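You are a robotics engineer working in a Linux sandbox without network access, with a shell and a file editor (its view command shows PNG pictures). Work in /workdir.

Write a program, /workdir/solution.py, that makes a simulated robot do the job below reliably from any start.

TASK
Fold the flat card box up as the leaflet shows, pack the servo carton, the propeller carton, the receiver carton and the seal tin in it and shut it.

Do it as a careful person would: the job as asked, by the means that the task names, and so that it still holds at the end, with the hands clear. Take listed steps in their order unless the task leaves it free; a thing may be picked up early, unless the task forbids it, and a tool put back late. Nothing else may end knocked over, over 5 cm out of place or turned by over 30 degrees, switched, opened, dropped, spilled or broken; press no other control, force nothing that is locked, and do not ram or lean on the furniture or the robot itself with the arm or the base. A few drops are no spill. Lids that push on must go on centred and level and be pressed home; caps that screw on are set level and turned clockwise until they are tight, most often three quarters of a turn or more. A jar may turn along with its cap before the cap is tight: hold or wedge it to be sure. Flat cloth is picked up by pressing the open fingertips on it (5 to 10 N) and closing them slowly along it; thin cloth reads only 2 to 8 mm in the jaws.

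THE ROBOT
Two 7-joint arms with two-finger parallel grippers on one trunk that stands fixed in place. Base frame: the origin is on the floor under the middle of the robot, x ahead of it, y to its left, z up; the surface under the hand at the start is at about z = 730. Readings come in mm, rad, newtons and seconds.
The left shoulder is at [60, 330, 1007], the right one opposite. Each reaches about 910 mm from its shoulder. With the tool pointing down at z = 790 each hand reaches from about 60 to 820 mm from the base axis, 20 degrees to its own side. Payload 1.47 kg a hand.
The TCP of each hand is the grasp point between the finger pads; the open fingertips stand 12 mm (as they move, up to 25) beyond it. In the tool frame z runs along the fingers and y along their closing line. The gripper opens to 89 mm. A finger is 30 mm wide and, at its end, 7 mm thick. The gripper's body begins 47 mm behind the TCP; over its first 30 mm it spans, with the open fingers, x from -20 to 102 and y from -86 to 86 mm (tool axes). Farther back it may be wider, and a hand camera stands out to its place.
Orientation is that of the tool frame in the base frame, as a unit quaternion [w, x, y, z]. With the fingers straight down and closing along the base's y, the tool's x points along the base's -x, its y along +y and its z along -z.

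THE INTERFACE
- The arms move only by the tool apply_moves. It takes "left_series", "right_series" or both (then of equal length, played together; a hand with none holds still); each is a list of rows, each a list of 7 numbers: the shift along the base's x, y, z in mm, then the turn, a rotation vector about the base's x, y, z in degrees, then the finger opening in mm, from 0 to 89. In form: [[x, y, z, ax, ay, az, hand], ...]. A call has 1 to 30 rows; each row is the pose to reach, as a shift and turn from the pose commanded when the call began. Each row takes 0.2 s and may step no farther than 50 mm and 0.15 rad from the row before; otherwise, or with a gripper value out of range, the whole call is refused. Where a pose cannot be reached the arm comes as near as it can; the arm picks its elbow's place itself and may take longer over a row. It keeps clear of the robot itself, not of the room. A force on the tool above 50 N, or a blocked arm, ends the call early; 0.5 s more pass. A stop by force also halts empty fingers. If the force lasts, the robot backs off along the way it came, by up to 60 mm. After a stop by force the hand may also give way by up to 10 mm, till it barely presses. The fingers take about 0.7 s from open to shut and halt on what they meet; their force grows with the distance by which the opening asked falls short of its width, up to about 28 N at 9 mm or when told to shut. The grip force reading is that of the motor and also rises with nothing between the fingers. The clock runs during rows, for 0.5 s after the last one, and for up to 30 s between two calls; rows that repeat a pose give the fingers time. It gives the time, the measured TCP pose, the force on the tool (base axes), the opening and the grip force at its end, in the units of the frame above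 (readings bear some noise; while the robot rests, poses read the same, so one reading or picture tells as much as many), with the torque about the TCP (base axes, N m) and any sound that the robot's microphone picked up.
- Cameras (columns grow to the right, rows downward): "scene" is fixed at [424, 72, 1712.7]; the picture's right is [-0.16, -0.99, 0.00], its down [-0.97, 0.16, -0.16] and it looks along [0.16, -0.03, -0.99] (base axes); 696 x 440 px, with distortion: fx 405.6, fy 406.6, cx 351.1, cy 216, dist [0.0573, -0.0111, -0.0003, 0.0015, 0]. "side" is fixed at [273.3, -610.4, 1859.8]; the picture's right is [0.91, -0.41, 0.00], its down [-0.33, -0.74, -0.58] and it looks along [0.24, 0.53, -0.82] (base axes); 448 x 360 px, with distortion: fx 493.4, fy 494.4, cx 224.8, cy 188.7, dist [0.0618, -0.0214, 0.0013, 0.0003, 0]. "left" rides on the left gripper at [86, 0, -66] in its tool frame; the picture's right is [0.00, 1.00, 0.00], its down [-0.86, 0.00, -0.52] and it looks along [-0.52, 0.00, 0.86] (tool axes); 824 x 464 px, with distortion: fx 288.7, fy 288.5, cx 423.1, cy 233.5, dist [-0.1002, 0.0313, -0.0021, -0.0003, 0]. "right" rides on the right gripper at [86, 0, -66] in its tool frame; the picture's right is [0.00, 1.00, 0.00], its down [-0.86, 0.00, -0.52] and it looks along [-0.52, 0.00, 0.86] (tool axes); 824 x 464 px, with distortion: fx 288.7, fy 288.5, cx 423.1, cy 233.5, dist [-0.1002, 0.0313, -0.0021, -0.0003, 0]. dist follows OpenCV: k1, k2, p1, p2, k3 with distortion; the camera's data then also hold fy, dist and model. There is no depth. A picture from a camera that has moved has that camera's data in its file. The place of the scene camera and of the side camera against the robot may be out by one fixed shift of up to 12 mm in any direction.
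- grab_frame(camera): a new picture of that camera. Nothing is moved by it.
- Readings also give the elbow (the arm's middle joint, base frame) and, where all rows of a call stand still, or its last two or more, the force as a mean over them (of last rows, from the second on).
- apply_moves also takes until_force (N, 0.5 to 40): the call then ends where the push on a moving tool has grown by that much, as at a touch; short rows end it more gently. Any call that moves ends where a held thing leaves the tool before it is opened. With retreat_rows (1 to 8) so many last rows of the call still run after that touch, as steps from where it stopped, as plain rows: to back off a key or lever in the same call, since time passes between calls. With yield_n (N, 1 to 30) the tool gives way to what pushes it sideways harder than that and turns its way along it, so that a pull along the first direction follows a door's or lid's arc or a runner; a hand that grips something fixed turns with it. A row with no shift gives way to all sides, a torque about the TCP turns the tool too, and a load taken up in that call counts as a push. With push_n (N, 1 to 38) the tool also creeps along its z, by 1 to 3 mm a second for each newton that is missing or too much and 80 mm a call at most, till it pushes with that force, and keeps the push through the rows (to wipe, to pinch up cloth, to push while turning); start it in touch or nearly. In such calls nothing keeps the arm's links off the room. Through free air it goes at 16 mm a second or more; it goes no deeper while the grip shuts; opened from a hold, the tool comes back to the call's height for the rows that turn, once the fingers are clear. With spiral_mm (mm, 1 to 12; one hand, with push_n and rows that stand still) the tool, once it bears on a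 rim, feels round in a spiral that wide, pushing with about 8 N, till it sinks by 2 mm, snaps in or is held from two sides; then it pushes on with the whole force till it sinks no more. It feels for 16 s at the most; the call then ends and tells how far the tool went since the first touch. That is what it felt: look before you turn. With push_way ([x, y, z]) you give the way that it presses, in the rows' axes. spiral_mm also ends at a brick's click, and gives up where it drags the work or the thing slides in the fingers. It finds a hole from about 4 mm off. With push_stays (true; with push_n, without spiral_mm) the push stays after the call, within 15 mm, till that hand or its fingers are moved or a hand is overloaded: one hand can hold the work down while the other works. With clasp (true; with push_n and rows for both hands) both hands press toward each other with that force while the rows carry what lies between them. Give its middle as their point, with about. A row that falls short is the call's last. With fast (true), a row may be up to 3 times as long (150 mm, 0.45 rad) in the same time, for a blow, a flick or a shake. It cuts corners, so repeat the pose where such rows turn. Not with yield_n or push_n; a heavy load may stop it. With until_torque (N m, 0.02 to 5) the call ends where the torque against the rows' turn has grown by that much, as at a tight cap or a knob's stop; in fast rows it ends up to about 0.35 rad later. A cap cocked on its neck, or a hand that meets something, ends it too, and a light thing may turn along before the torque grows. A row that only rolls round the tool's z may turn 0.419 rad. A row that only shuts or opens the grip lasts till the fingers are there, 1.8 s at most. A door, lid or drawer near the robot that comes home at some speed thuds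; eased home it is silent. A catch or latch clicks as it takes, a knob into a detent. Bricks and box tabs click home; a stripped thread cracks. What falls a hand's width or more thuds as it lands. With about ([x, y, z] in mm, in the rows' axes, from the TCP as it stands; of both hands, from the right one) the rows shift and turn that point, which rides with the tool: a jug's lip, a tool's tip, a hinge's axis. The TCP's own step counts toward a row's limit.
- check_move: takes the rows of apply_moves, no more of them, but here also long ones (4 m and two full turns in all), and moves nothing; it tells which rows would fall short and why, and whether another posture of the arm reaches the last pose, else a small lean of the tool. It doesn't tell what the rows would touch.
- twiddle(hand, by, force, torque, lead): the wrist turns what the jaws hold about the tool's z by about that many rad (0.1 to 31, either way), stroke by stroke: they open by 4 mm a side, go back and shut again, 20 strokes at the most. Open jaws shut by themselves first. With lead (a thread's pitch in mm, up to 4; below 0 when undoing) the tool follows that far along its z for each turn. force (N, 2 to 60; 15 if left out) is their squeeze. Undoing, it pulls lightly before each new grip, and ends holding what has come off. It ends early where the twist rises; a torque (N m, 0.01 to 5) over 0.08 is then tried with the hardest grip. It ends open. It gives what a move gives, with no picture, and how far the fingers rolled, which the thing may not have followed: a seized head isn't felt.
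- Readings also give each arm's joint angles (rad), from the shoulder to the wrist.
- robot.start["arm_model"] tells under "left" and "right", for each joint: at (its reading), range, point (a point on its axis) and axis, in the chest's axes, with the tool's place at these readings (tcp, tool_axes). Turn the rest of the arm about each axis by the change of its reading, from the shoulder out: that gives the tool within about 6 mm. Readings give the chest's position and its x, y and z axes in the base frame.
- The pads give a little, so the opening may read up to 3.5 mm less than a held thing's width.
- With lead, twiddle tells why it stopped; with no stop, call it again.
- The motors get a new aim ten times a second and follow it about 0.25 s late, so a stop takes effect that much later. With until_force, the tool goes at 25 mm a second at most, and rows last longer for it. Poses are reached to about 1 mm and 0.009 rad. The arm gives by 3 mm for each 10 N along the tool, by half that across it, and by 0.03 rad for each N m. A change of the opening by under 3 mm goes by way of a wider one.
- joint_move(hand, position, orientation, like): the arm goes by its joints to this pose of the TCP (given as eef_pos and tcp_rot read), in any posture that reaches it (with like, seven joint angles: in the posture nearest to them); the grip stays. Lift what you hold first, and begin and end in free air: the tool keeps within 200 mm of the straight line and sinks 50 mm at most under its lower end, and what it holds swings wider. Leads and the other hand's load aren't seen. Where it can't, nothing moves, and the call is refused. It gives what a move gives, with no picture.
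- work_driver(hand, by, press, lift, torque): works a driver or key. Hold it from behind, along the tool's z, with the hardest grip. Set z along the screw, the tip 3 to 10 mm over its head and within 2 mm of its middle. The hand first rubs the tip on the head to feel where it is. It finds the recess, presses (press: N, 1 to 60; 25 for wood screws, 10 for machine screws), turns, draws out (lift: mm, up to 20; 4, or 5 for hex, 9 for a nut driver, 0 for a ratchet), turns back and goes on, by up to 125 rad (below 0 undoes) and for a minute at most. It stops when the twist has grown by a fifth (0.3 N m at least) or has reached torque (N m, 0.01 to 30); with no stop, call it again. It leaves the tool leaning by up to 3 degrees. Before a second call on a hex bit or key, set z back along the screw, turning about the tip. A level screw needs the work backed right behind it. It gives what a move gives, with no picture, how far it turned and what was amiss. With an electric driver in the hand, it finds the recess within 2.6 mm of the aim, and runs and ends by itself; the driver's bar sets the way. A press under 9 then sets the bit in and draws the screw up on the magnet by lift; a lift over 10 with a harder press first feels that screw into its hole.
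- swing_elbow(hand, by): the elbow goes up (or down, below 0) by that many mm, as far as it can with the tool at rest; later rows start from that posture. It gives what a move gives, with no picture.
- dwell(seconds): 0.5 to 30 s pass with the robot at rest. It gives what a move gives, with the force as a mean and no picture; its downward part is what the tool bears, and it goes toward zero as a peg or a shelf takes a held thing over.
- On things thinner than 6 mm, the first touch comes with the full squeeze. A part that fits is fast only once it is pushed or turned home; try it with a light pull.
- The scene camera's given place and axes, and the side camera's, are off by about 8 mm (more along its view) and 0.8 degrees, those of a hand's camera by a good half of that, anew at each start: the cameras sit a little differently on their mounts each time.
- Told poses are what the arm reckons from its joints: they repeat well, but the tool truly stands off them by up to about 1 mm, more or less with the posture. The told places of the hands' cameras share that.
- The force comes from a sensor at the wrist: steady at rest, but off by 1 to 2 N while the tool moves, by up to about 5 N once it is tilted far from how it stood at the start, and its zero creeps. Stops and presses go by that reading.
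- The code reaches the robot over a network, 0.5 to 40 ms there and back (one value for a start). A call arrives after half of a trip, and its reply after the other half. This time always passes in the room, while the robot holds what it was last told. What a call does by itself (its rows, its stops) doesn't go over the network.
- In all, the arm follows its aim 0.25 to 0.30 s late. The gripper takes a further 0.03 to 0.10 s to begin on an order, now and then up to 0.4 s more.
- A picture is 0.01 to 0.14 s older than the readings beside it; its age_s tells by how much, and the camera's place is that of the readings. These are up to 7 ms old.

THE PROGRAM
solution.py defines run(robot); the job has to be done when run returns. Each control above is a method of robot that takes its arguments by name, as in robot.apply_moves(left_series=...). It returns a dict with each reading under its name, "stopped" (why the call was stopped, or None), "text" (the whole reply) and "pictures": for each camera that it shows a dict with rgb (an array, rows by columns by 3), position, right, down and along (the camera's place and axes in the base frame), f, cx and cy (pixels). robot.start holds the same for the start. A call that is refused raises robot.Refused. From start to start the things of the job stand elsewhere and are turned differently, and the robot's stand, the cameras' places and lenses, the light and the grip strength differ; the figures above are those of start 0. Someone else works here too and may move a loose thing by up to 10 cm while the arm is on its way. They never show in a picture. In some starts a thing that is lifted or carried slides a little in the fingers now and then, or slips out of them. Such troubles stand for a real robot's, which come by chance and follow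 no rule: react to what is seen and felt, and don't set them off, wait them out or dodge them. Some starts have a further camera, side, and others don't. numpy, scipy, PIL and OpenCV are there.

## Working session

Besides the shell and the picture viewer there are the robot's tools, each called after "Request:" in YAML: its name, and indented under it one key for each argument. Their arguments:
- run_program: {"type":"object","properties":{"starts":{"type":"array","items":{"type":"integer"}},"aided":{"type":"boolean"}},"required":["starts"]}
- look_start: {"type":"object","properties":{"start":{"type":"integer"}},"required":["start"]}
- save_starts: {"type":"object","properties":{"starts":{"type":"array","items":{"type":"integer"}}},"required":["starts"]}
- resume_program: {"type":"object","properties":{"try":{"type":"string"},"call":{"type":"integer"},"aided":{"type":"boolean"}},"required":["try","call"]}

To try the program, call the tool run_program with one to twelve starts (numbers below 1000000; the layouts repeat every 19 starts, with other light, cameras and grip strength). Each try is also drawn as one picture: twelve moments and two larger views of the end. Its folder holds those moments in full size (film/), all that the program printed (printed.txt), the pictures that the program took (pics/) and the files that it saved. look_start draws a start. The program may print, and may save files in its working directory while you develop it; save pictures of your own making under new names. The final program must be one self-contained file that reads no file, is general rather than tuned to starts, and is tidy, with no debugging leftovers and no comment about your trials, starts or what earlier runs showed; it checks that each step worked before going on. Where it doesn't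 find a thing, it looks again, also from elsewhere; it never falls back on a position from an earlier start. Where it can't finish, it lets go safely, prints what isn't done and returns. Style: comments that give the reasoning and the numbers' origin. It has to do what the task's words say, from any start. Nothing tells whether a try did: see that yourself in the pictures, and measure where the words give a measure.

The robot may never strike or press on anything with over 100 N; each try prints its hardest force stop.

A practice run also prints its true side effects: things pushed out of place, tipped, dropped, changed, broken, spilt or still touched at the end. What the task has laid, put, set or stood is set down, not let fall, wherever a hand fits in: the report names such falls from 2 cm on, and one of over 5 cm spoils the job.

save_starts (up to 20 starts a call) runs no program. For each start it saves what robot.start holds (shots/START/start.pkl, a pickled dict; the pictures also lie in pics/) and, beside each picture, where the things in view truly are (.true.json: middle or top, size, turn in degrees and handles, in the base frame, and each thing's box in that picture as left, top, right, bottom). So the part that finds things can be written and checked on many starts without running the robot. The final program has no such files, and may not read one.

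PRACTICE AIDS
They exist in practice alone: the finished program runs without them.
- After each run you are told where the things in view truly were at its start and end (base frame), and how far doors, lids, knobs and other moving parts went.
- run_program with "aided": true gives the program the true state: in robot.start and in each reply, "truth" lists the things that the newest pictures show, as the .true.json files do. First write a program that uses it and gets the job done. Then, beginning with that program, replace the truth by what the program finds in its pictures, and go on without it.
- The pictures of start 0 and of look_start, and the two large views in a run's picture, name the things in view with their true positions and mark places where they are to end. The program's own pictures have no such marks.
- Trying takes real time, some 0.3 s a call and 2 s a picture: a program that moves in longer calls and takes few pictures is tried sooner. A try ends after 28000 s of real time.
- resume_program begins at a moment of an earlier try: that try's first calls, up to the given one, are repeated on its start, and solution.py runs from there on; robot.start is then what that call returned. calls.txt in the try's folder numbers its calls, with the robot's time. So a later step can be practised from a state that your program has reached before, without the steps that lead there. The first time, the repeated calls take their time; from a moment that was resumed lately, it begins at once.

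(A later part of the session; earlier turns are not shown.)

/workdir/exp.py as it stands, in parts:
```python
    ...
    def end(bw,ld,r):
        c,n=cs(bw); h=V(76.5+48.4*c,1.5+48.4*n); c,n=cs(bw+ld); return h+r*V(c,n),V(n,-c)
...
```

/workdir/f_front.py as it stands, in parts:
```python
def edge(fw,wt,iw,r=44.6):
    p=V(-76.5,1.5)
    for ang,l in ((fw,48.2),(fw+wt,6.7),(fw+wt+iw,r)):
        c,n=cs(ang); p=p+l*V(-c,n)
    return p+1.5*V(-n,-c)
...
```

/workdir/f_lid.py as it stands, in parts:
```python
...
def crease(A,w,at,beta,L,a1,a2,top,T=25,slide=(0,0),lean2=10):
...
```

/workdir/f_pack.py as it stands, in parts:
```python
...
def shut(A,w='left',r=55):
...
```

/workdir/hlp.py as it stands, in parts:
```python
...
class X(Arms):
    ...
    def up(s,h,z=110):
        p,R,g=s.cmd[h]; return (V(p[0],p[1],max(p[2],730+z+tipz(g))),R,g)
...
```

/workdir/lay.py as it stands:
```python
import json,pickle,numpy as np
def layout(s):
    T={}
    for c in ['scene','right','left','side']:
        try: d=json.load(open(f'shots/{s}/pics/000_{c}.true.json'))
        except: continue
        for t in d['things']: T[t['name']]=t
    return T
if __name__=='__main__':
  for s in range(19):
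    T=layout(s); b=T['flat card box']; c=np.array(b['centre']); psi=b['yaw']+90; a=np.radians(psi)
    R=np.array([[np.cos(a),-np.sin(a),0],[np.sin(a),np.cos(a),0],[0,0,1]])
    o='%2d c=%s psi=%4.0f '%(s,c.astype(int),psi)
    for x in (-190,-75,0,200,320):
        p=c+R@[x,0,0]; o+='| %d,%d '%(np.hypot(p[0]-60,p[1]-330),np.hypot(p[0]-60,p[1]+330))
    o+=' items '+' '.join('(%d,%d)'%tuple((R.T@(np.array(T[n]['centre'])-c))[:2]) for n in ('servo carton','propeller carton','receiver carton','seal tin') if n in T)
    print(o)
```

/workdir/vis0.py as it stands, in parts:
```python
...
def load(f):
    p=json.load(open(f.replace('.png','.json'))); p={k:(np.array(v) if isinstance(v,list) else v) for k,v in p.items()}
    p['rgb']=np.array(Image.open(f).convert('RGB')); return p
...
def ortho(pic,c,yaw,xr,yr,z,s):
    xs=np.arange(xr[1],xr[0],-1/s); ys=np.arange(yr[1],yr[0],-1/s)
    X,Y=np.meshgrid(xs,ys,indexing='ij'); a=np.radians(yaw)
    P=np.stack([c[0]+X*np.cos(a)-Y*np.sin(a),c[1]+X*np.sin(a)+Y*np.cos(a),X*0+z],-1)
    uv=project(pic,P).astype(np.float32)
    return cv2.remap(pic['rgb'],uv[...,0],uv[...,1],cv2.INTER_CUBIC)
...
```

```bash
cd /workdir && cat > /tmp/col.py <<'E'
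import sys; sys.path.insert(0,'/workdir')
from vis0 import *; from lay import layout
np.set_printoptions(precision=2,suppress=True,linewidth=200)
for s in range(19):
    T=layout(s); o='%2d '%s
    for cam in ('right','scene'):
        p=load(f'shots/{s}/pics/000_{cam}.png')
        O=ortho(p,(0,0),0,(250,800),(-250,300),730,0.25).reshape(-1,3).astype(float)
        O=O[(O.max(1)<253)&(O.min(1)>20)]; m=O.min(1); w=np.median(O[(m>np.percentile(m,65))&(m<np.percentile(m,90))],0)
        f=lambda a: np.array([np.log(a[0]/a[1]),np.log(a[2]/a[1]),a[1]])
        def col(c,r,z):
            a=ortho(p,c,0,(-r,r),(-r,r),z,1).reshape(-1,3)/w; a=a[np.argsort(a[:,0]/a[:,2])[:len(a)//2]]; return f(np.median(a,0))
        S=ortho(p,(0,0),0,(250,700),(-550,-100),730,0.25).reshape(-1,3)/w; S=S[(S[:,2]>1.8*S[:,0])]
        o+=' | %s w%s servo %s shirt %s'%(cam,w.astype(int),col(T['servo carton']['centre'],14,750),f(np.median(S,0)))
    print(o)
E
python3 /tmp/col.py 2>/dev/null
```

```text
 0  | right w[174 166 147] servo [-0.26  0.42  0.54] shirt [-0.35  0.39  0.43] | scene w[154 150 134] servo [-0.4   0.48  0.47] shirt [-0.38  0.41  0.41]
 1  | right w[156 157 157] servo [-0.48  0.52  0.48] shirt [-0.35  0.4   0.43] | scene w[149 147 144] servo [-0.36  0.49  0.48] shirt [-0.39  0.41  0.39]
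 2  | right w[160 160 157] servo [-0.4   0.49  0.57] shirt [-0.35  0.42  0.46] | scene w[166 172 175] servo [-0.44  0.51  0.49] shirt [-0.41  0.42  0.41]
 3  | right w[146 138 126] servo [-0.4   0.53  0.45] shirt [-0.34  0.42  0.47] | scene w[157 148 135] servo [-0.44  0.5   0.43] shirt [-0.36  0.41  0.44]
 4  | right w[170 156 140] servo [-0.41  0.51  0.48] shirt [-0.34  0.39  0.44] | scene w[186 174 163] servo [-0.24  0.44  0.45] shirt [-0.35  0.4   0.37]
 5  | right w[193 189 184] servo [nan nan  0.] shirt [-0.36  0.41  0.41] | scene w[156 152 150] servo [-0.4   0.5   0.54] shirt [-0.39  0.41  0.39]
 6  | right w[166 169 163] servo [-0.38  0.44  0.55] shirt [-0.34  0.38  0.46] | scene w[185 185 179] servo [-0.39  0.47  0.48] shirt [-0.38  0.4   0.36]
 7  | right w[180 181 174] servo [-0.41  0.49  0.46] shirt [-0.36  0.39  0.47] | scene w[165 163 155] servo [-0.06  0.12  0.34] shirt [-0.38  0.4   0.42]
 8  | right w[149 146 140] servo [-0.4   0.51  0.52] shirt [-0.37  0.41  0.42] | scene w[154 157 156] servo [-0.44  0.5   0.48] shirt [-0.41  0.43  0.4 ]
 9  | right w[147 156 153] servo [-0.46  0.52  0.47] shirt [-0.4   0.41  0.44] | scene w[147 140 131] servo [-0.43  0.5   0.45] shirt [-0.39  0.42  0.39]
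10  | right w[238 239 232] servo [-0.38  0.5   0.5 ] shirt [-0.35  0.39  0.46] | scene w[154 145 135] servo [-0.47  0.51  0.41] shirt [-0.38  0.41  0.41]
11  | right w[165 164 156] servo [nan nan  0.] shirt [-0.39  0.41  0.4 ] | scene w[149 154 152] servo [-0.42  0.49  0.52] shirt [-0.4   0.42  0.39]
12  | right w[151 151 143] servo [-0.4   0.51  0.54] shirt [-0.36  0.4   0.42] | scene w[146 149 145] servo [-0.41  0.49  0.5 ] shirt [-0.41  0.41  0.4 ]
13  | right w[168 151 136] servo [-0.37  0.51  0.52] shirt [-0.34  0.38  0.41] | scene w[180 156 138] servo [-0.38  0.49  0.48] shirt [-0.35  0.41  0.38]
14  | right w[193 192 186] servo [nan nan  0.] shirt [-0.36  0.4   0.43] | scene w[172 165 158] servo [-0.41  0.5   0.55] shirt [-0.39  0.41  0.43]
15  | right w[159 165 162] servo [nan nan  0.] shirt [-0.36  0.39  0.45] | scene w[162 157 148] servo [-0.33  0.45  0.39] shirt [-0.38  0.41  0.41]
16  | right w[163 165 167] servo [-0.45  0.52  0.48] shirt [-0.38  0.41  0.43] | scene w[181 177 171] servo [-0.3   0.46  0.49] shirt [-0.36  0.41  0.41]
17  | right w[183 176 166] servo [-0.41  0.51  0.49] shirt [-0.33  0.39  0.43] | scene w[164 170 172] servo [-0.31  0.48  0.49] shirt [-0.37  0.41  0.41]
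18  | right w[161 155 148] servo [nan nan  0.] shirt [-0.33  0.39  0.46] | scene w[166 163 160] servo [-0.38  0.47  0.56] shirt [-0.37  0.41  0.41]
```

```bash
cd /workdir && python3 -c "
from PIL import Image
a=Image.open('shots/11/pics/000_right.png').rotate(180).crop((0,140,220,464)).resize((660,972),Image.LANCZOS)
b=Image.open('shots/10/pics/000_left.png').rotate(180).crop((580,180,824,464)).resize((732,852),Image.LANCZOS)
W=Image.new('RGB',(1400,972));W.paste(a,(0,0));W.paste(b,(660,0));W.save('/tmp/m1.png')"
```

```text
(no output)
```

View /tmp/m1.png

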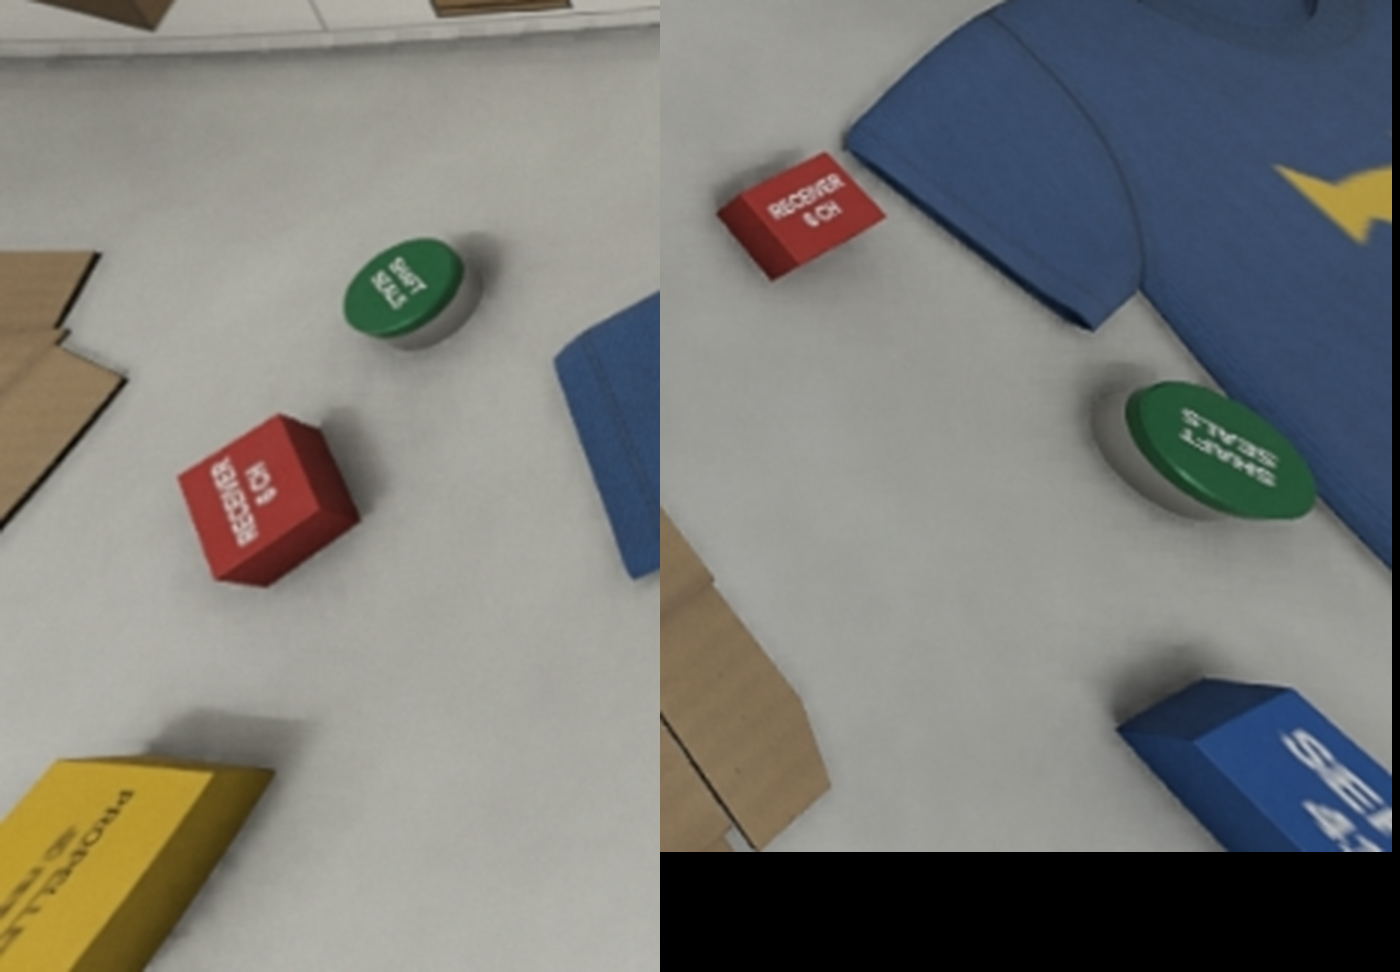

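```bash
cd /workdir/src && cat > p1_geom.py <<'E'
"""Fold the flat card box, pack three cartons and a tin in it and shut it.

The leaflet's order is kept: sides up, ears in, front wall up, inner wall rolled
over till its tabs click, back wall up, lid wings and flap in, (pack), lid shut.

Card springs back, so a crease is bent well past its angle and held there. The box
weighs next to nothing, so one hand pins it to the table while the other folds.
A model of the hinged panels is fitted to the box's outline in the two hand cameras
before and after every step: that gives its place, and tells whether the step worked.

Units are mm, degrees and newtons. The box frame has its origin on the table under
the middle of the box's floor, x toward the lid, y to the left and z up.
"""
from collections import namedtuple

import cv2
import numpy as np
from scipy.spatial.transform import Rotation

TABLE = 730.0
LEFT, RIGHT = 'left', 'right'
OTHER = {LEFT: RIGHT, RIGHT: LEFT}
SIGN = {LEFT: 1, RIGHT: -1}
UP = np.array([0.0, 0.0, 1.0])


class Failed(Exception):
    """A step cannot be done; the text says which."""


def vec(*values):
    return np.array(values, float)


def cos_sin(degrees):
    return np.cos(np.radians(degrees)), np.sin(np.radians(degrees))


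def heading(degrees):
    return vec(*cos_sin(degrees), 0)


def turn(axis, degrees):
    return cv2.Rodrigues(np.radians(degrees) * np.asarray(axis, float))[0]


def wrap(angle, period=360):
    return (angle + period / 2) % period - period / 2


def steps(first, last, size):
    """Even steps of at most this size from first to last, both included."""
    return np.linspace(first, last, int(np.ceil(abs(last - first) / size - 1e-9)) + 1)


# ---------------------------------------------------------------- the things

def rectangle(x0, x1, y0, y1):
    return [(x0, y0), (x1, y0), (x1, y1), (x0, y1)]


# The blank's sizes are measured in close-up pictures of it. The card is 3 mm thick
# and bends about its middle. A panel has a parent, a point of its hinge, the heading
# in which it runs from the hinge, and convex outlines, all as it lies flat.
Panel = namedtuple('Panel', 'parent hinge heading outlines')
HALF_CARD = 1.5
HALF_LENGTH, HALF_WIDTH = 76.5, 84.0
WALL, WALL_TOP, INNER_WALL, TAB = 48.3, 6.7, 44.6, 3.0
LID_LENGTH = 142.8
PANELS = {
    # The tray is the floor with what hangs on it; it can tip about the back crease.
    'tray': Panel(None, (76.5, 0), 180, [rectangle(-76.5, 76.5, -84, 84)]),
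    'front wall': Panel('tray', (-76.5, 0), 180, [rectangle(-124.7, -76.5, -85.8, 85.8)]),
    'wall top': Panel('front wall', (-124.7, 0), 180, [rectangle(-131.4, -124.7, -81.5, 81.5)]),
    'inner wall': Panel('wall top', (-131.4, 0), 180, [
        rectangle(-176, -131.4, -78.5, 78.5),
        rectangle(-179, -170, 29, 63.5), rectangle(-179, -170, -63.5, -29)]),
    'back wall': Panel(None, (76.5, 0), 0, [rectangle(76.5, 124.9, -85, 85)]),
    'lid': Panel('back wall', (124.9, 0), 0, [rectangle(124.9, 267.7, -81, 81)]),
    'flap': Panel('lid', (267.7, 0), 0, [[(267.7, -75.5), (307.5, -64), (307.5, 64), (267.7, 75.5)]]),
}
for _side, _s in SIGN.items():
    PANELS[_side + ' side'] = Panel('tray', (0, 84 * _s), 90 * _s, [rectangle(-73.3, 73.3, 84 * _s, 132.4 * _s)])
    for _name, _parent, _hinge, _heading, _outline in (
            ('front ear', _side + ' side', (-73.3, 0), 180,
             [(-73.3, 87.5), (-131.5, 87.5), (-131.5, 121), (-112, 131), (-73.3, 131)]),
            ('back ear', _side + ' side', (73.3, 0), 0,
             [(73.3, 87.5), (128, 87.5), (128, 121), (109, 131), (73.3, 131)]),
            ('wing', 'lid', (0, 79.5 * _s), 90 * _s,
             [(131, 79.5), (131, 85), (146, 101), (172, 119), (246, 119), (261, 81)])):
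        PANELS[f'{_side} {_name}'] = Panel(_parent, _hinge, _heading, [[(x, y * _s) for x, y in _outline]])


def prism(outline, low, high):
    return np.array([(x, y, z) for z in (low, high) for x, y in outline], float)


# The cut edge of the card is nearly black, so only its upper half shows as card.
PRISMS = {name: [prism(o, HALF_CARD, 2 * HALF_CARD) for o in panel.outlines] for name, panel in PANELS.items()}


class Placed:
    """Something that stands on the table at place = (x, y, yaw)."""
    place = None

    @property
    def axes(self):
        return turn(UP, self.place[2])

    def to_base(self, points):
        return np.asarray(points, float) @ self.axes.T + vec(self.place[0], self.place[1], TABLE)

    def to_own(self, points):
        return (np.asarray(points, float) - vec(self.place[0], self.place[1], TABLE)) @ self.axes


class Box(Placed):
    def __init__(self, place, angles=None):
        self.place = vec(*place)
        self.angles = dict(angles or dict.fromkeys(PANELS, 0.0))

    def frames(self):
        """For each panel the turn and shift that take it from flat to where it is."""
        frames = {None: (np.eye(3), np.zeros(3))}
        for name, panel in PANELS.items():
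            axes, shift = frames[panel.parent]
            hinge = vec(*panel.hinge, HALF_CARD)
            fold = turn(heading(panel.heading - 90), self.angles[name])
            frames[name] = axes @ fold, shift + axes @ (hinge - fold @ hinge)
        return frames

    def pieces(self):
        frames = self.frames()
        return [self.to_base(p @ frames[name][0].T + frames[name][1]) for name in PANELS for p in PRISMS[name]]


# A colour is (log R/G, log B/G) with the table taken for white, as read from the
# pictures; that holds under any light and colour cast.
CARD_COLOUR = (0.16, -0.235)

# Sizes are measured like the blank's. The slots leave room for a finger on both sides
# of each thing, whose length lies along the box. Of the tin only the lid is green.
Kind = namedtuple('Kind', 'length width height coloured_from colour slot')
KINDS = {
    'servo carton': Kind(54, 40, 20, 0, (-0.40, 0.50), (-28, 32)),
    'receiver carton': Kind(52, 34, 18, 0, (0.90, -0.04), (-28, -32)),
    'propeller carton': Kind(48, 48, 19, 0, (0.19, -1.10), (31, 35)),
    'seal tin': Kind(45, 45, 19, 14, (-0.65, -0.35), (31, -35)),
}


class Item(Placed):
    def __init__(self, name, place, level=0.0):
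        self.name, self.kind, self.place, self.level = name, KINDS[name], vec(*place), level
        self.round = name == 'seal tin'

    def outline(self):
        a, b = self.kind.length / 2, self.kind.width / 2
        if self.round:
            return [tuple(a * heading(t)[:2]) for t in range(0, 360, 20)]
        return rectangle(-a, a, -b, b)

    def pieces(self):
        return [self.to_base(prism(self.outline(), self.level + self.kind.coloured_from, self.level + self.kind.height))]


E
cat > p2_see.py <<'E'
# ---------------------------------------------------------------- seeing

class Plan:
    """A raster of the table as seen from above; rows run along x, columns along y."""

    def __init__(self, cell, x=(120, 960), y=(-520, 560)):
        self.cell, self.origin = cell, vec(x[0], y[0])
        self.xy = np.stack(np.meshgrid(np.arange(*x, cell), np.arange(*y, cell), indexing='ij'), -1).astype(float)
        self.shape = self.xy.shape[:2]

    def draw(self, outlines):
        """The cells that the convex hulls of these point sets cover."""
        return draw_hulls([((np.asarray(o)[:, :2] - self.origin) / self.cell)[:, ::-1] for o in outlines], self.shape)


COARSE, FINE = Plan(4), Plan(2)


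def draw_hulls(point_sets, shape):
    mask = np.zeros(shape, np.uint8)
    for points in point_sets:
        cv2.fillConvexPoly(mask, cv2.convexHull(np.round(np.clip(points, -9999, 9999) * 8).astype(np.int32)), 1, shift=3)
    return mask


def sample(layer, pixels):
    pixels = pixels.astype(np.float32)
    return cv2.remap(layer, pixels[..., 0], pixels[..., 1], cv2.INTER_LINEAR)


def disc(radius):
    return cv2.getStructuringElement(cv2.MORPH_ELLIPSE, (2 * radius + 1, 2 * radius + 1))


class View:
    """An undistorted picture. mount is the camera's error of place (mm) and of turn
    (degrees) in its own axes; white is the table's colour as this camera sees it."""

    def __init__(self, picture, mount=None, white=None):
        self.focal = vec(picture['f'], picture.get('fy', picture['f']))
        self.centre = vec(picture['cx'], picture['cy'])
        self.position = vec(*picture['position'])
        self.axes = np.column_stack([picture['right'], picture['down'], picture['along']]).astype(float)
        self.mount = np.zeros(6) if mount is None else mount
        lens = np.array([[self.focal[0], 0, self.centre[0]], [0, self.focal[1], self.centre[1]], [0, 0, 1]])
        rgb = cv2.undistort(np.asarray(picture['rgb'], np.float32), lens, vec(*picture.get('dist', [0] * 5)))
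        rgb = cv2.GaussianBlur(rgb, (0, 0), 0.8)
        self.shape = rgb.shape[:2]
        self.white = self.table_colour(rgb) if white is None else white
        self.rgb = rgb / self.white
        logs = np.log(self.rgb + 0.02)
        self.chroma = np.stack([logs[..., 0] - logs[..., 1], logs[..., 2] - logs[..., 1]], -1)
        self.chroma[rgb.max(-1) > 252] = 0   # only the table is bright enough to burn out
        # The black fingers hide what is behind them; thin dark lines are edges, not fingers.
        dark = (self.rgb.max(-1) < 0.36) & (np.linalg.norm(self.chroma, axis=-1) < 0.25)
        dark = cv2.dilate(cv2.morphologyEx(dark.astype(np.uint8), cv2.MORPH_OPEN, disc(4)), disc(4))
        self.open = (1 - dark).astype(np.float32)
        self.matches = {}

    def table_colour(self, rgb):
        """The table is the brightest large thing in the working area."""
        area = Plan(8, (250, 800), (-300, 300))
        colours = self.from_above(rgb, area).reshape(-1, 3)
        colours = colours[(colours.min(1) > 20) & (colours.max(1) < 252)]
        if len(colours) < 200:
            return np.full(3, max(np.percentile(rgb, 80), 1), np.float32)
        low, high = np.percentile(colours.min(1), [70, 92])
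        return np.median(colours[(colours.min(1) >= low) & (colours.min(1) <= high)], 0)

    def project(self, points, mount=None):
        mount = self.mount if mount is None else mount
        seen = ((points - self.position) @ self.axes - mount[:3]) @ turn(mount[3:], 1)
        return seen[..., :2] / np.maximum(seen[..., 2:], 1) * self.focal + self.centre

    def from_above(self, layer, plan, height=0.0):
        points = np.concatenate([plan.xy, np.full((*plan.shape, 1), TABLE + height)], -1)
        return sample(layer, np.clip(self.project(points), -9999, 9999))

    def match(self, colour):
        """0 for grey, 1 for this colour, in between where the two blur; 0 for other hues."""
        if colour not in self.matches:
            u, v = vec(*colour) / np.dot(colour, colour)
            along = self.chroma[..., 0] * u + self.chroma[..., 1] * v
            across = np.abs(self.chroma[..., 0] * v - self.chroma[..., 1] * u)
            same_hue = (across < 0.2 + 0.4 * along) & (along < 3)
            self.matches[colour] = (np.clip(along, 0, 1.2) * same_hue).astype(np.float32)
        return self.matches[colour]

    def evidence(self, colour):
        """+1 where the colour is, -1 where it is not, 0 where the view is blocked."""
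        return np.clip(3 * self.match(colour) - 1.5, -1, 1) * self.open


def agreement(views, evidence, thing):
    """How well the thing's drawn shape covers its colour, in pixels."""
    pieces = thing.pieces()
    return sum(cv2.mean(e, m)[0] * cv2.countNonZero(m) for e, m in
               zip(evidence, (draw_hulls([v.project(p) for p in pieces], v.shape) for v in views)))


def find_edges(view, colour, pieces, reach):
    """Walks along the outline of the projected pieces and looks across it, this many
    pixels either way, for the edge of the colour. For each point looked at it gives the
    two corners it lies between, their weights, the normal and the distance to the edge
    (nan if there is none)."""
    corners = np.vstack(pieces)
    ends, weights, normals, first = [], [], [], 0
    for piece in pieces:
        hull = cv2.convexHull(piece.astype(np.float32), returnPoints=False)[:, 0] + first
        first += len(piece)
        for i, j in zip(hull, np.roll(hull, -1)):
            run = corners[j] - corners[i]
            length = np.linalg.norm(run)
            count = min(int(length / 4 + 0.5), 200)
            for share in (np.arange(count) + 0.5) / max(count, 1):
                ends.append((i, j))
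                weights.append((1 - share, share))
                normals.append((run[1] / length, -run[0] / length))
    ends, weights, normals = np.array(ends, int).reshape(-1, 2), vec(*weights).reshape(-1, 2), vec(*normals).reshape(-1, 2)
    if not len(ends):
        return ends, weights, normals, np.zeros(0)
    points = (corners[ends] * weights[..., None]).sum(1)
    across = np.arange(-reach - 4, reach + 5)
    lines = points[:, None] + across[None, :, None] * normals[:, None]
    drawn = sample(draw_hulls(pieces, view.shape).astype(np.float32), lines)
    usable = (drawn[:, (across >= 2) & (across <= 6)].max(1) < 0.5) & (sample(view.open, lines)[:, np.abs(across) <= 4].min(1) > 0.9)
    profile, seen = sample(view.match(colour), lines), sample(view.open, lines)
    windows = np.lib.stride_tricks.sliding_window_view(profile, 9, axis=1)
    drop = windows[..., 1:4].mean(-1) - windows[..., 5:8].mean(-1)
    drop *= np.lib.stride_tricks.sliding_window_view(seen, 9, axis=1).min(-1) > 0.9
    best = np.argmax(drop - 0.01 * np.abs(across[4:-4]), 1)
    rows = np.arange(len(best))
    window = windows[rows, best]
    inside, outside = window[:, :2].mean(1), window[:, -2:].mean(1)
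    fine = np.clip((window[:, 1:-1] - outside[:, None]) / np.maximum(inside - outside, 0.2)[:, None], 0, 1).sum(1) - 3.5
    distance = np.where(drop[rows, best] > 0.4, best - reach + fine, np.nan)
    return ends[usable], weights[usable], normals[usable], distance[usable]


def fit_outline(views, colour, model, guess, spread, reaches):
    """Moves the model's figures from the guess (good to about spread) till its outline
    lies on the colour's edges. model(figures) gives the projected pieces for each view.
    Returns the figures and the share of the outline that then lies on an edge."""
    figures, spread = vec(*guess), vec(*spread)
    for reach in (*reaches, None):
        projected = model(figures)
        edges = [find_edges(view, colour, pieces, reach or 3) for view, pieces in zip(views, projected)]
        distance = np.concatenate([e[3] for e in edges])
        found = np.isfinite(distance)
        if found.sum() < 8:
            return figures, 0.0
        if reach is None:
            return figures, np.mean(np.abs(np.where(found, distance, 9)) < 2)

        def offsets(projected):
            return np.concatenate([((np.vstack(pieces)[ends] * weights[..., None]).sum(1) * normals).sum(1)
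                                   for pieces, (ends, weights, normals, _) in zip(projected, edges)])[found]

        here = offsets(projected)
        slopes = np.column_stack([(offsets(model(figures + 0.05 * unit)) - here) / 0.05 for unit in np.eye(len(figures))])
        change = np.zeros(len(figures))
        for _ in range(4):
            # Neighbouring points err alike, so each counts as if it were good to 2 px only.
            trust = 0.25 / (1 + ((distance[found] - slopes @ change) / max(1, reach / 3)) ** 2)
            change = np.linalg.solve(slopes.T * trust @ slopes + np.diag(spread ** -2),
                                     slopes.T * trust @ distance[found] + (guess - figures) / spread ** 2)
        figures = figures + change


def locate_box(views, box, yaws):
    """Searches the whole table for the box in its present shape."""
    evidence = [view.from_above(view.evidence(CARD_COLOUR), COARSE) for view in views]
    around = Plan(COARSE.cell, (-400, 404), (-400, 404))
    best = -np.inf, None
    for yaw in yaws:
        pieces = Box((*box.place[:2], yaw), box.angles).pieces()
        score = 0
        for view, layer in zip(views, evidence):
            # Raised panels hide the table as a shadow cast from the camera would.
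            eye = view.position
            shadow = [eye + (p - eye) * ((TABLE - eye[2]) / (p[:, 2:] - eye[2])) - vec(*box.place[:2], 0) for p in pieces]
            score = score + cv2.filter2D(layer, -1, around.draw(shadow).astype(np.float32), borderType=cv2.BORDER_CONSTANT)
        cell = np.unravel_index(np.argmax(score), score.shape)
        best = max(best, (score[cell], (*COARSE.xy[cell], yaw)), key=lambda b: b[0])
    return Box(best[1], box.angles)


def fit_box(views, box, reaches):
    """Refines the place, and the angles of the panels that are not flat."""
    names = [name for name in PANELS if box.angles[name]]

    def shaped(figures):
        return Box(figures[:3], {**box.angles, **dict(zip(names, figures[3:]))})

    def model(figures):
        pieces = shaped(figures).pieces()
        return [[view.project(p) for p in pieces] for view in views]

    figures, quality = fit_outline(views, CARD_COLOUR, model, [*box.place, *(box.angles[n] for n in names)],
                                   [20, 20, 8] + [3] * len(names), reaches)
    return shaped(figures), quality


def best_shape(views, box, shapes):
    """The box with that one of the given sets of angles which covers the card best."""
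    evidence = [view.evidence(CARD_COLOUR) for view in views]
    return max((Box(box.place, {**box.angles, **shape}) for shape in shapes), key=lambda b: agreement(views, evidence, b))


def calibrate(views, hands, box):
    """The hand cameras sit some 5 mm and 0.5 degrees off their told places. Pictures of
    the flat blank with the hands turned different ways tell those errors from its place."""
    slots = [slice(3, 9) if hand == LEFT else slice(9, 15) for hand in hands]

    def model(figures):
        pieces = Box(figures[:3]).pieces()
        return [[view.project(p, figures[slot]) for p in pieces] for view, slot in zip(views, slots)]

    figures, quality = fit_outline(views, CARD_COLOUR, model, [*box.place] + [0] * 12,
                                   [20, 20, 8] + 2 * [4, 4, 4, 0.6, 0.6, 0.6], (16, 12, 8, 5, 3, 3))
    return Box(figures[:3]), {LEFT: figures[3:9], RIGHT: figures[9:15]}, quality


def fit_item(view, item, reaches=(12, 8, 5, 3, 3)):
    def model(figures):
        return [[view.project(p) for p in Item(item.name, figures, item.level).pieces()]]

    figures, quality = fit_outline([view], item.kind.colour, model, item.place, [20, 20, 20], reaches)
    return Item(item.name, figures, item.level), quality


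def find_item(view, name):
    """Tries every patch of the thing's colour and about its size; None if none fits."""
    kind = KINDS[name]
    layer = view.from_above(view.match(kind.colour), FINE, kind.height) > 0.5
    # Closing fills in the print; opening drops the test leads, which are as coloured.
    layer = cv2.morphologyEx(cv2.morphologyEx(layer.astype(np.uint8), cv2.MORPH_CLOSE, disc(2)), cv2.MORPH_OPEN, disc(3))
    count, _, stats, middles = cv2.connectedComponentsWithStats(layer)
    evidence = [view.evidence(kind.colour)]
    best = 0.7, None
    for area, middle in zip(stats[1:, cv2.CC_STAT_AREA] * FINE.cell ** 2, middles[1:]):
        if not 0.45 < area / (kind.length * kind.width) < 2.5:
            continue
        xy = FINE.origin + middle[::-1] * FINE.cell
        # The patch takes in the sides that face the camera, which draws its middle that way.
        xy = xy + (xy - view.position[:2]) * (kind.height - kind.coloured_from) / 2 / (view.position[2] - TABLE)
        item = max((Item(name, (*xy, yaw)) for yaw in range(-90, 90, 10)), key=lambda i: agreement([view], evidence, i))
        item, quality = fit_item(view, item)
        best = max(best, (quality, item), key=lambda b: b[0])
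    return best[1]


def bare_table(view):
    """Cells that show plain table: grey, and not as dark as the floor (half as bright)."""
    plain = (np.linalg.norm(view.chroma, axis=-1) < 0.12) & (view.rgb.min(-1) > 0.68)
    return view.from_above(plain.astype(np.float32), COARSE) > 0.5


E
cat > /tmp/tv.py <<'E'
import sys,time,pickle; sys.path.insert(0,'/workdir')
exec(open('/workdir/src/p1_geom.py').read()+open('/workdir/src/p2_see.py').read())
from lay import layout
np.set_printoptions(precision=1,suppress=True,linewidth=200)
for s in range(19):
    T=layout(s); st=pickle.load(open(f'shots/{s}/start.pkl','rb')); t0=time.time()
    V={c:View(st['pictures'][c]) for c in ('left','right','scene')}
    b=locate_box(list(V.values()),Box((450,100,0)),range(-180,180,5)); t1=time.time()
    tb=T['flat card box']; tp=vec(*tb['centre'][:2],tb['yaw']+90)
    b2,q=fit_box([V['left']],b,(16,12,8,5,3))
    o='%2d %s %s q%.2f %.1f %.1f'%(s,b.place-tp,b2.place-tp,q,t1-t0,time.time()-t1)
    for c in V:
        o+=' | '+c[0]
        for n in KINDS:
            i=find_item(V[c],n)
            o+=' -' if i is None else ' %.0f/%.0f'%(np.linalg.norm(i.place[:2]-T[n]['centre'][:2]),0 if i.round else wrap(i.place[2]-T[n]['yaw'],90 if 'prop' in n else 180))
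    print(o,'%.1f'%(time.time()-t0))
E
cd /workdir && python3 /tmp/tv.py
```

```text
 0 [-8. -5.  0.] [0.1 0.6 0.1] q0.81 1.3 0.1 | l 3/-2 - 5/-0 5/0 | r 4/0 - - 6/0 | s - 17/1 16/-0 - 1.7
 1 [-3.  3.  0.] [-0.3 -3.1 -0.2] q1.00 1.3 0.1 | l 4/0 3/1 6/-1 3/0 | r - 2/1 - 4/0 | s 240/74 6/-0 8/-1 - 1.6
 2 [-6.  1.  0.] [ 2.9 -1.8 -0.3] q0.71 1.2 0.1 | l 9/-0 6/-0 5/0 - | r 4/0 4/-0 4/1 6/0 | s 9/0 6/0 7/1 - 1.6
 3 [-7.  0. -1.] [-0.3 -0.9  0.5] q1.00 1.2 0.1 | l 3/0 4/-1 2/2 - | r - 4/-3 4/-1 - | s 10/-1 - 11/-0 - 1.5
 4 [4. 0. 0.] [-2.4 -3.3  0.1] q0.94 1.2 0.1 | l 10/-0 6/-0 8/-0 - | r - - 3/0 - | s - - 13/-0 - 1.5
 5 [4. 0. 0.] [ 2.3  1.  -0.2] q0.88 1.2 0.0 | l - 5/-1 2/1 - | r - 3/3 - 2/0 | s - 30/1 25/-0 - 1.5
 6 [-3. -3.  1.] [-0.9 -3.2 -0.9] q0.83 1.1 0.1 | l - 4/0 4/-1 4/0 | r - 5/-0 5/0 4/0 | s - - 2/-0 - 1.4
 7 [-6.  1. -2.] [-8.2  1.4 -0.4] q0.93 1.2 0.1 | l 9/1 7/-0 8/-1 9/0 | r 4/1 - - - | s - 1/-0 1/-0 - 1.5
 8 [-3. -7.  1.] [-6.3 -3.   1.7] q0.54 1.1 0.1 | l - - - 9/0 | r 3/1 - 3/2 - | s 11/1 - 11/1 8/0 1.4
 9 [-2. -2.  1.] [-2.1 -2.   0.4] q0.53 1.1 0.1 | l 11/0 8/0 9/-0 14/0 | r - 6/0 5/1 - | s - - 10/-0 - 1.4
10 [-2.  7.  2.] [ 2.9  9.3 -0.4] q0.99 1.1 0.1 | l - 8/0 - 12/0 | r - 5/0 - - | s 4/-1 3/-1 4/-0 - 1.4
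11 [5. 0. 0.] [-4.3 -3.9  0.3] q0.72 1.2 0.1 | l - 5/-5 - - | r - 9/3 7/-0 10/0 | s 5/-1 7/-0 6/-1 8/0 1.5
12 [-1.  3. -2.] [-7.  -2.3 -0.4] q0.99 1.2 0.1 | l 8/-1 9/2 6/0 8/0 | r - 8/-0 8/-0 6/0 | s 2/-1 3/-1 4/-1 5/0 1.6
13 [-10.   3.   1.] [-3.2  4.4 -0.9] q0.50 1.1 0.1 | l - - - - | r 5/-0 5/0 5/1 6/0 | s 11/-0 11/-0 12/0 12/0 1.5
14 [ 2. 12. -2.] [-2.7 -0.7  0.3] q0.79 1.2 0.1 | l 2/0 2/2 2/2 - | r - 5/0 5/1 - | s - 11/-1 10/-0 9/0 1.5
15 [-1. -5.  2.] [-2.8  3.3  0.4] q0.97 1.2 0.1 | l 3/1 2/-4 1/3 3/0 | r - 6/0 - 5/0 | s - - 9/0 - 1.5
16 [-3. -2.  1.] [-7.  -3.4  0.3] q0.78 1.1 0.1 | l 8/2 7/-2 9/5 6/0 | r - 13/4 12/4 12/0 | s - - 16/-0 - 1.5
17 [-1.  4.  2.] [-6.1  4.1 -0.4] q0.50 1.1 0.0 | l - 6/-1 8/-0 - | r - 3/-0 - - | s - 8/-0 6/1 7/0 1.4
18 [-6. -2.  1.] [-1.4 -2.6 -0.1] q0.83 1.2 0.1 | l - 2/-1 - 2/0 | r - 6/4 7/1 6/0 | s - 25/-1 21/-1 23/0 1.5
```

```bash
cd /workdir/src && cat > p3_arm.py <<'E'
# ---------------------------------------------------------------- the arms

Pose = namedtuple('Pose', 'position axes opening')
SHOULDER = {LEFT: vec(60, 330), RIGHT: vec(60, -330)}
OPEN = 89
# The pads are 30 mm wide and 6.5 mm thick, with a round end. From 8 mm above the end
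# a bar 16 mm wide backs each pad, which makes a finger 12.5 mm thick.
PAD_HALF, PAD, PAD_END, BAR_HALF, FINGER = 15.0, 6.5, 3.25, 8.0, 12.5
# The wrist can be 695 mm from the shoulder, seen from above, with the fingers on the table.
REACH, HAND_LENGTH = 695.0, 230.0


def tip_length(opening):
    """How far the fingertips stand beyond the TCP: they swing on links 54.7 mm long."""
    return np.sqrt(54.7 ** 2 - (opening / 2 - 9.5) ** 2) - 29.5


def finger_reach(cosine, sine):
    """How far the shut fingers stand out in the direction (cosine, sine) of tool x and y."""
    return max(PAD_HALF * abs(cosine) + PAD * abs(sine), BAR_HALF * abs(cosine) + FINGER * abs(sine))


def hand_axes(camera, lean=0.0, toward=None):
    """Fingers down, the hand's camera on the side with this heading, and the wrist
    leaning toward another heading, or else toward the camera."""
    toward = camera if toward is None else toward
    return turn(heading(toward + 90), lean) @ turn(UP, camera) @ np.diag([1.0, -1.0, -1.0])


def tip_pose(point, axes, opening=0.0, touch=(0, 0, 0)):
    """The pose that puts a spot of the fingers (tool x, tool y, height over the tips) on the point."""
    return Pose(point - axes @ vec(touch[0], touch[1], tip_length(opening) - touch[2]), axes, opening)


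def shifted(pose, shift):
    return pose._replace(position=pose.position + shift)


def bearing(hand, position):
    return np.degrees(np.arctan2(*(position[:2] - SHOULDER[hand])[::-1]))


def rotation_vector(axes, start):
    return Rotation.from_matrix(axes @ start.T).as_rotvec(degrees=True)


def hand_clearance(pose, points):
    """The least distance from the points to the fingers, their links, the body and the camera."""
    half, tip = pose.opening / 2, tip_length(pose.opening)
    blocks = [((-PAD_HALF, half, tip - 46), (PAD_HALF, half + PAD, tip)),
              ((-BAR_HALF, half, tip - 46), (BAR_HALF, half + FINGER, tip - 8)),
              ((-20, 0, -47), (20, half + 40, tip - 40)),
              ((-40, 0, -80), (40, 60 + half * 0.65, -47)),
              ((-57, 0, -230), (50, 50, -80)),
              ((20, 0, -100), (112, 20, -62))]
    local = (points - pose.position) @ pose.axes
    local[:, 1] = np.abs(local[:, 1])
    return min(np.linalg.norm(np.maximum(np.maximum(vec(*low) - local, local - vec(*high)), 0), axis=1).min()
               for low, high in blocks)


class Arms:
    """Moves the hands to poses of the base frame, by keeping track of what is commanded."""

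    def __init__(self, robot):
        self.robot, self.reading, self.heard = robot, robot.start, ''
        self.aim = {hand: self.measured(hand) for hand in SIGN}

    def measured(self, hand):
        w, x, y, z = self.reading[hand + '_tcp_rot']
        return Pose(vec(*self.reading[hand + '_eef_pos']), Rotation.from_quat([x, y, z, w]).as_matrix(), self.width(hand))

    def width(self, hand):
        return float(self.reading[hand + '_gripper_width'])

    def force(self, hand):
        return vec(*self.reading.get(hand + '_mean force', self.reading[hand + '_contact_force']))

    def sync(self, hand):
        self.aim[hand] = self.measured(hand)._replace(opening=self.aim[hand].opening)

    def take(self, reading):
        self.reading = reading
        self.heard += str(reading.get('heard') or '')

    def wait(self, seconds):
        self.take(self.robot.dwell(seconds=seconds))

    def split(self, paths, step):
        """Rows of poses along the paths, within the limits of 50 mm and 8.6 degrees a row."""
        rows, last = [], {hand: self.aim[hand] for hand in paths}
        for poses in zip(*paths.values()):
            goal = dict(zip(paths, poses))
            turns = {h: rotation_vector(goal[h].axes, last[h].axes) for h in goal}
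            count = max(int(np.ceil(max(np.linalg.norm(goal[h].position - last[h].position) / step,
                                        np.linalg.norm(turns[h]) / 7.5, 1))) for h in goal)
            for share in np.arange(1, count + 1) / count:
                rows.append({h: Pose(last[h].position + share * (goal[h].position - last[h].position),
                                     turn(turns[h], share) @ last[h].axes,
                                     last[h].opening + share * (goal[h].opening - last[h].opening)) for h in goal})
            last = goal
        return rows

    def move(self, paths, step=40, hold=0, carrying=False, **options):
        """Plays a list of poses for each hand in paths, and stays for hold rows at the end.
        Returns whether a touch (until_force) ended it."""
        rows = self.split({hand: list(path) + [path[-1]] * hold for hand, path in paths.items()}, step)
        while rows:
            # 22 rows cannot add up to half a turn, where a rotation vector would flip.
            batch, start = rows[:22], dict(self.aim)
            self.take(self.robot.apply_moves(**options, **{hand + '_series': [
                [*map(float, row[hand].position - start[hand].position),
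                 *map(float, rotation_vector(row[hand].axes, start[hand].axes)),
                 float(np.clip(row[hand].opening, 0, OPEN))] for row in batch] for hand in paths}))
            stopped = self.reading['stopped'] or ''
            short = ' '.join(str(v) for k, v in self.reading.items() if 'out of reach' in k)
            number = re.search(r'row (\d+)', stopped or short)
            done = min(int(number.group(1)), len(batch)) if number else len(batch)
            self.aim.update(batch[done - 1])
            if "row's line" in stopped:
                for hand in paths:
                    self.aim[hand] = self.nearest_on_path(hand, [start[hand]] + [row[hand] for row in batch[:done]])
                return True
            rows = rows[done:]
            if stopped or short:
                missed = max(np.linalg.norm(self.measured(h).position - self.aim[h].position) for h in paths)
                for hand in paths:
                    self.sync(hand)
                # Card that was only pressed or pushed counts as held, and its parting ends a call too.
                harmless = 'held thing left' in stopped and not carrying
                if (stopped and not harmless) or (not stopped and missed > 20):
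                    raise Failed(stopped or 'an arm fell short: ' + short)
                rows = self.split({h: [row[h] for row in rows or batch[-1:] * harmless] for h in paths}, step)
        return False

    def nearest_on_path(self, hand, path):
        """After a touch the commanded pose lies on the rows' line, as far as the tool got."""
        here = self.measured(hand).position
        points = [b._replace(position=a.position + share * (b.position - a.position))
                  for a, b in zip(path, path[1:]) for share in np.linspace(0, 1, 41)]
        return min(points, key=lambda p: np.linalg.norm(p.position - here))

    def go(self, hand, *poses, **options):
        return self.move({hand: poses}, **options)

    def grip(self, hand, opening):
        self.go(hand, self.aim[hand]._replace(opening=opening), hold=3)

    def travel(self, goals, height=0.0, **options):
        """Through free air: straight up till the tips are this high over the table, across
        and straight down. Then the commanded poses are set to the measured ones, which
        takes out the arm's sag from the moves that follow."""
        def raised(pose):
            return shifted(pose, UP * max(0, TABLE + height + tip_length(pose.opening) - pose.position[2]))

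        starts = {hand: raised(self.aim[hand]) for hand in goals}
        if any(starts[h].position[2] > self.aim[h].position[2] + 1 for h in goals):
            self.move({hand: [starts[hand]] for hand in goals}, **options)
        self.move({hand: self.swing(hand, starts[hand], raised(goal)) + [raised(goal), goal]
                   for hand, goal in goals.items()}, hold=1, **options)
        for hand in goals:
            self.sync(hand)

    @staticmethod
    def swing(hand, start, goal):
        """Poses from start to goal that turn the way round in which the camera never
        points at the shoulder: the last joint ends there."""
        ends = []
        for pose in (start, goal):
            sine = np.cross(pose.axes[:, 2], UP)
            lean = sine * np.degrees(1 / np.sinc(np.arccos(np.clip(-pose.axes[2, 2], -1, 1)) / np.pi))
            x, y, _ = turn(lean, -1) @ pose.axes[:, 0]
            ahead = bearing(hand, pose.position)
            ends.append(vec(*pose.position, *lean, ahead + wrap(np.degrees(np.arctan2(y, x)) - ahead), pose.opening))
        return [Pose(v[:3], turn(v[3:6], 1) @ hand_axes(v[6]), v[7]) for v in np.linspace(*ends, 4)[1:]]

    def elbow_up(self, hand, pose):
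        """Goes to the pose with the elbow straight over the arm. In that posture the last
        joint alone turns the hand, and has the most room both ways."""
        ahead = bearing(hand, pose.position)
        roll = wrap(ahead - np.degrees(np.arctan2(pose.axes[1, 0], pose.axes[0, 0])))
        x, y, z, w = Rotation.from_matrix(pose.axes).as_quat()
        self.take(self.robot.joint_move(hand=hand, position=pose.position.tolist(), orientation=[float(v) for v in (w, x, y, z)],
                                        like=[float(np.radians(ahead)), 0.1, 0, 1.9, 0, 1.1, float(np.radians(roll))]))
        self.sync(hand)


E
sed -i 's/^from collections import namedtuple/import re\nfrom collections import namedtuple/' p1_geom.py
cd /workdir; grep -h jmove runs/01[0-8]*/printed.txt | sort | uniq | head; grep -n "out of reach" runs/*/printed.txt | head -3 | cut -c1-400
```

```text
jmove left [ 0.   0.5 -0.2] [0.03, -0.18, -0.028, 2.168, -0.005, 1.152, 0.005] None
jmove left [-0.4  0.   0.5] [0.049, -0.183, -0.045, 2.169, -0.009, 1.152, 1.576] None
jmove left [-0.4  0.4 -0.3] [0.024, -0.178, -0.023, 2.166, -0.005, 1.155, 0.003] None
jmove left [0.1 0.6 0.3] [0.007, -0.18, -0.007, 2.168, -0.003, 1.152, 1.576] None
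jmove left [0.2 0.1 0.1] [0.035, -0.18, -0.033, 2.168, -0.007, 1.152, 1.58] None
jmove right [ 0.  -0.1  0. ] [0.583, 0.106, -0.106, 1.965, 0.014, 1.073, 2.039] None
jmove right [ 0.2  0.2 -0.3] [0.581, 0.105, -0.103, 1.967, 0.012, 1.07, 2.047] None
jmove right [ 0.2  0.5 -0.5] [0.597, 0.106, -0.119, 1.965, 0.014, 1.072, 2.046] None
jmove right [-0.2  0.   0. ] [0.63, 0.105, -0.154, 1.967, 0.017, 1.07, 2.04] None
jmove right [0.2 0.3 0.3] [0.611, 0.11, -0.134, 1.96, 0.016, 1.077, 2.04] None
runs/003_start0/printed.txt:34:left hand out of reach, approached as far as the arm can: row 6 (row 6: the arm would meet the other arm; short by 19.0 mm and 0.0 rad)
```

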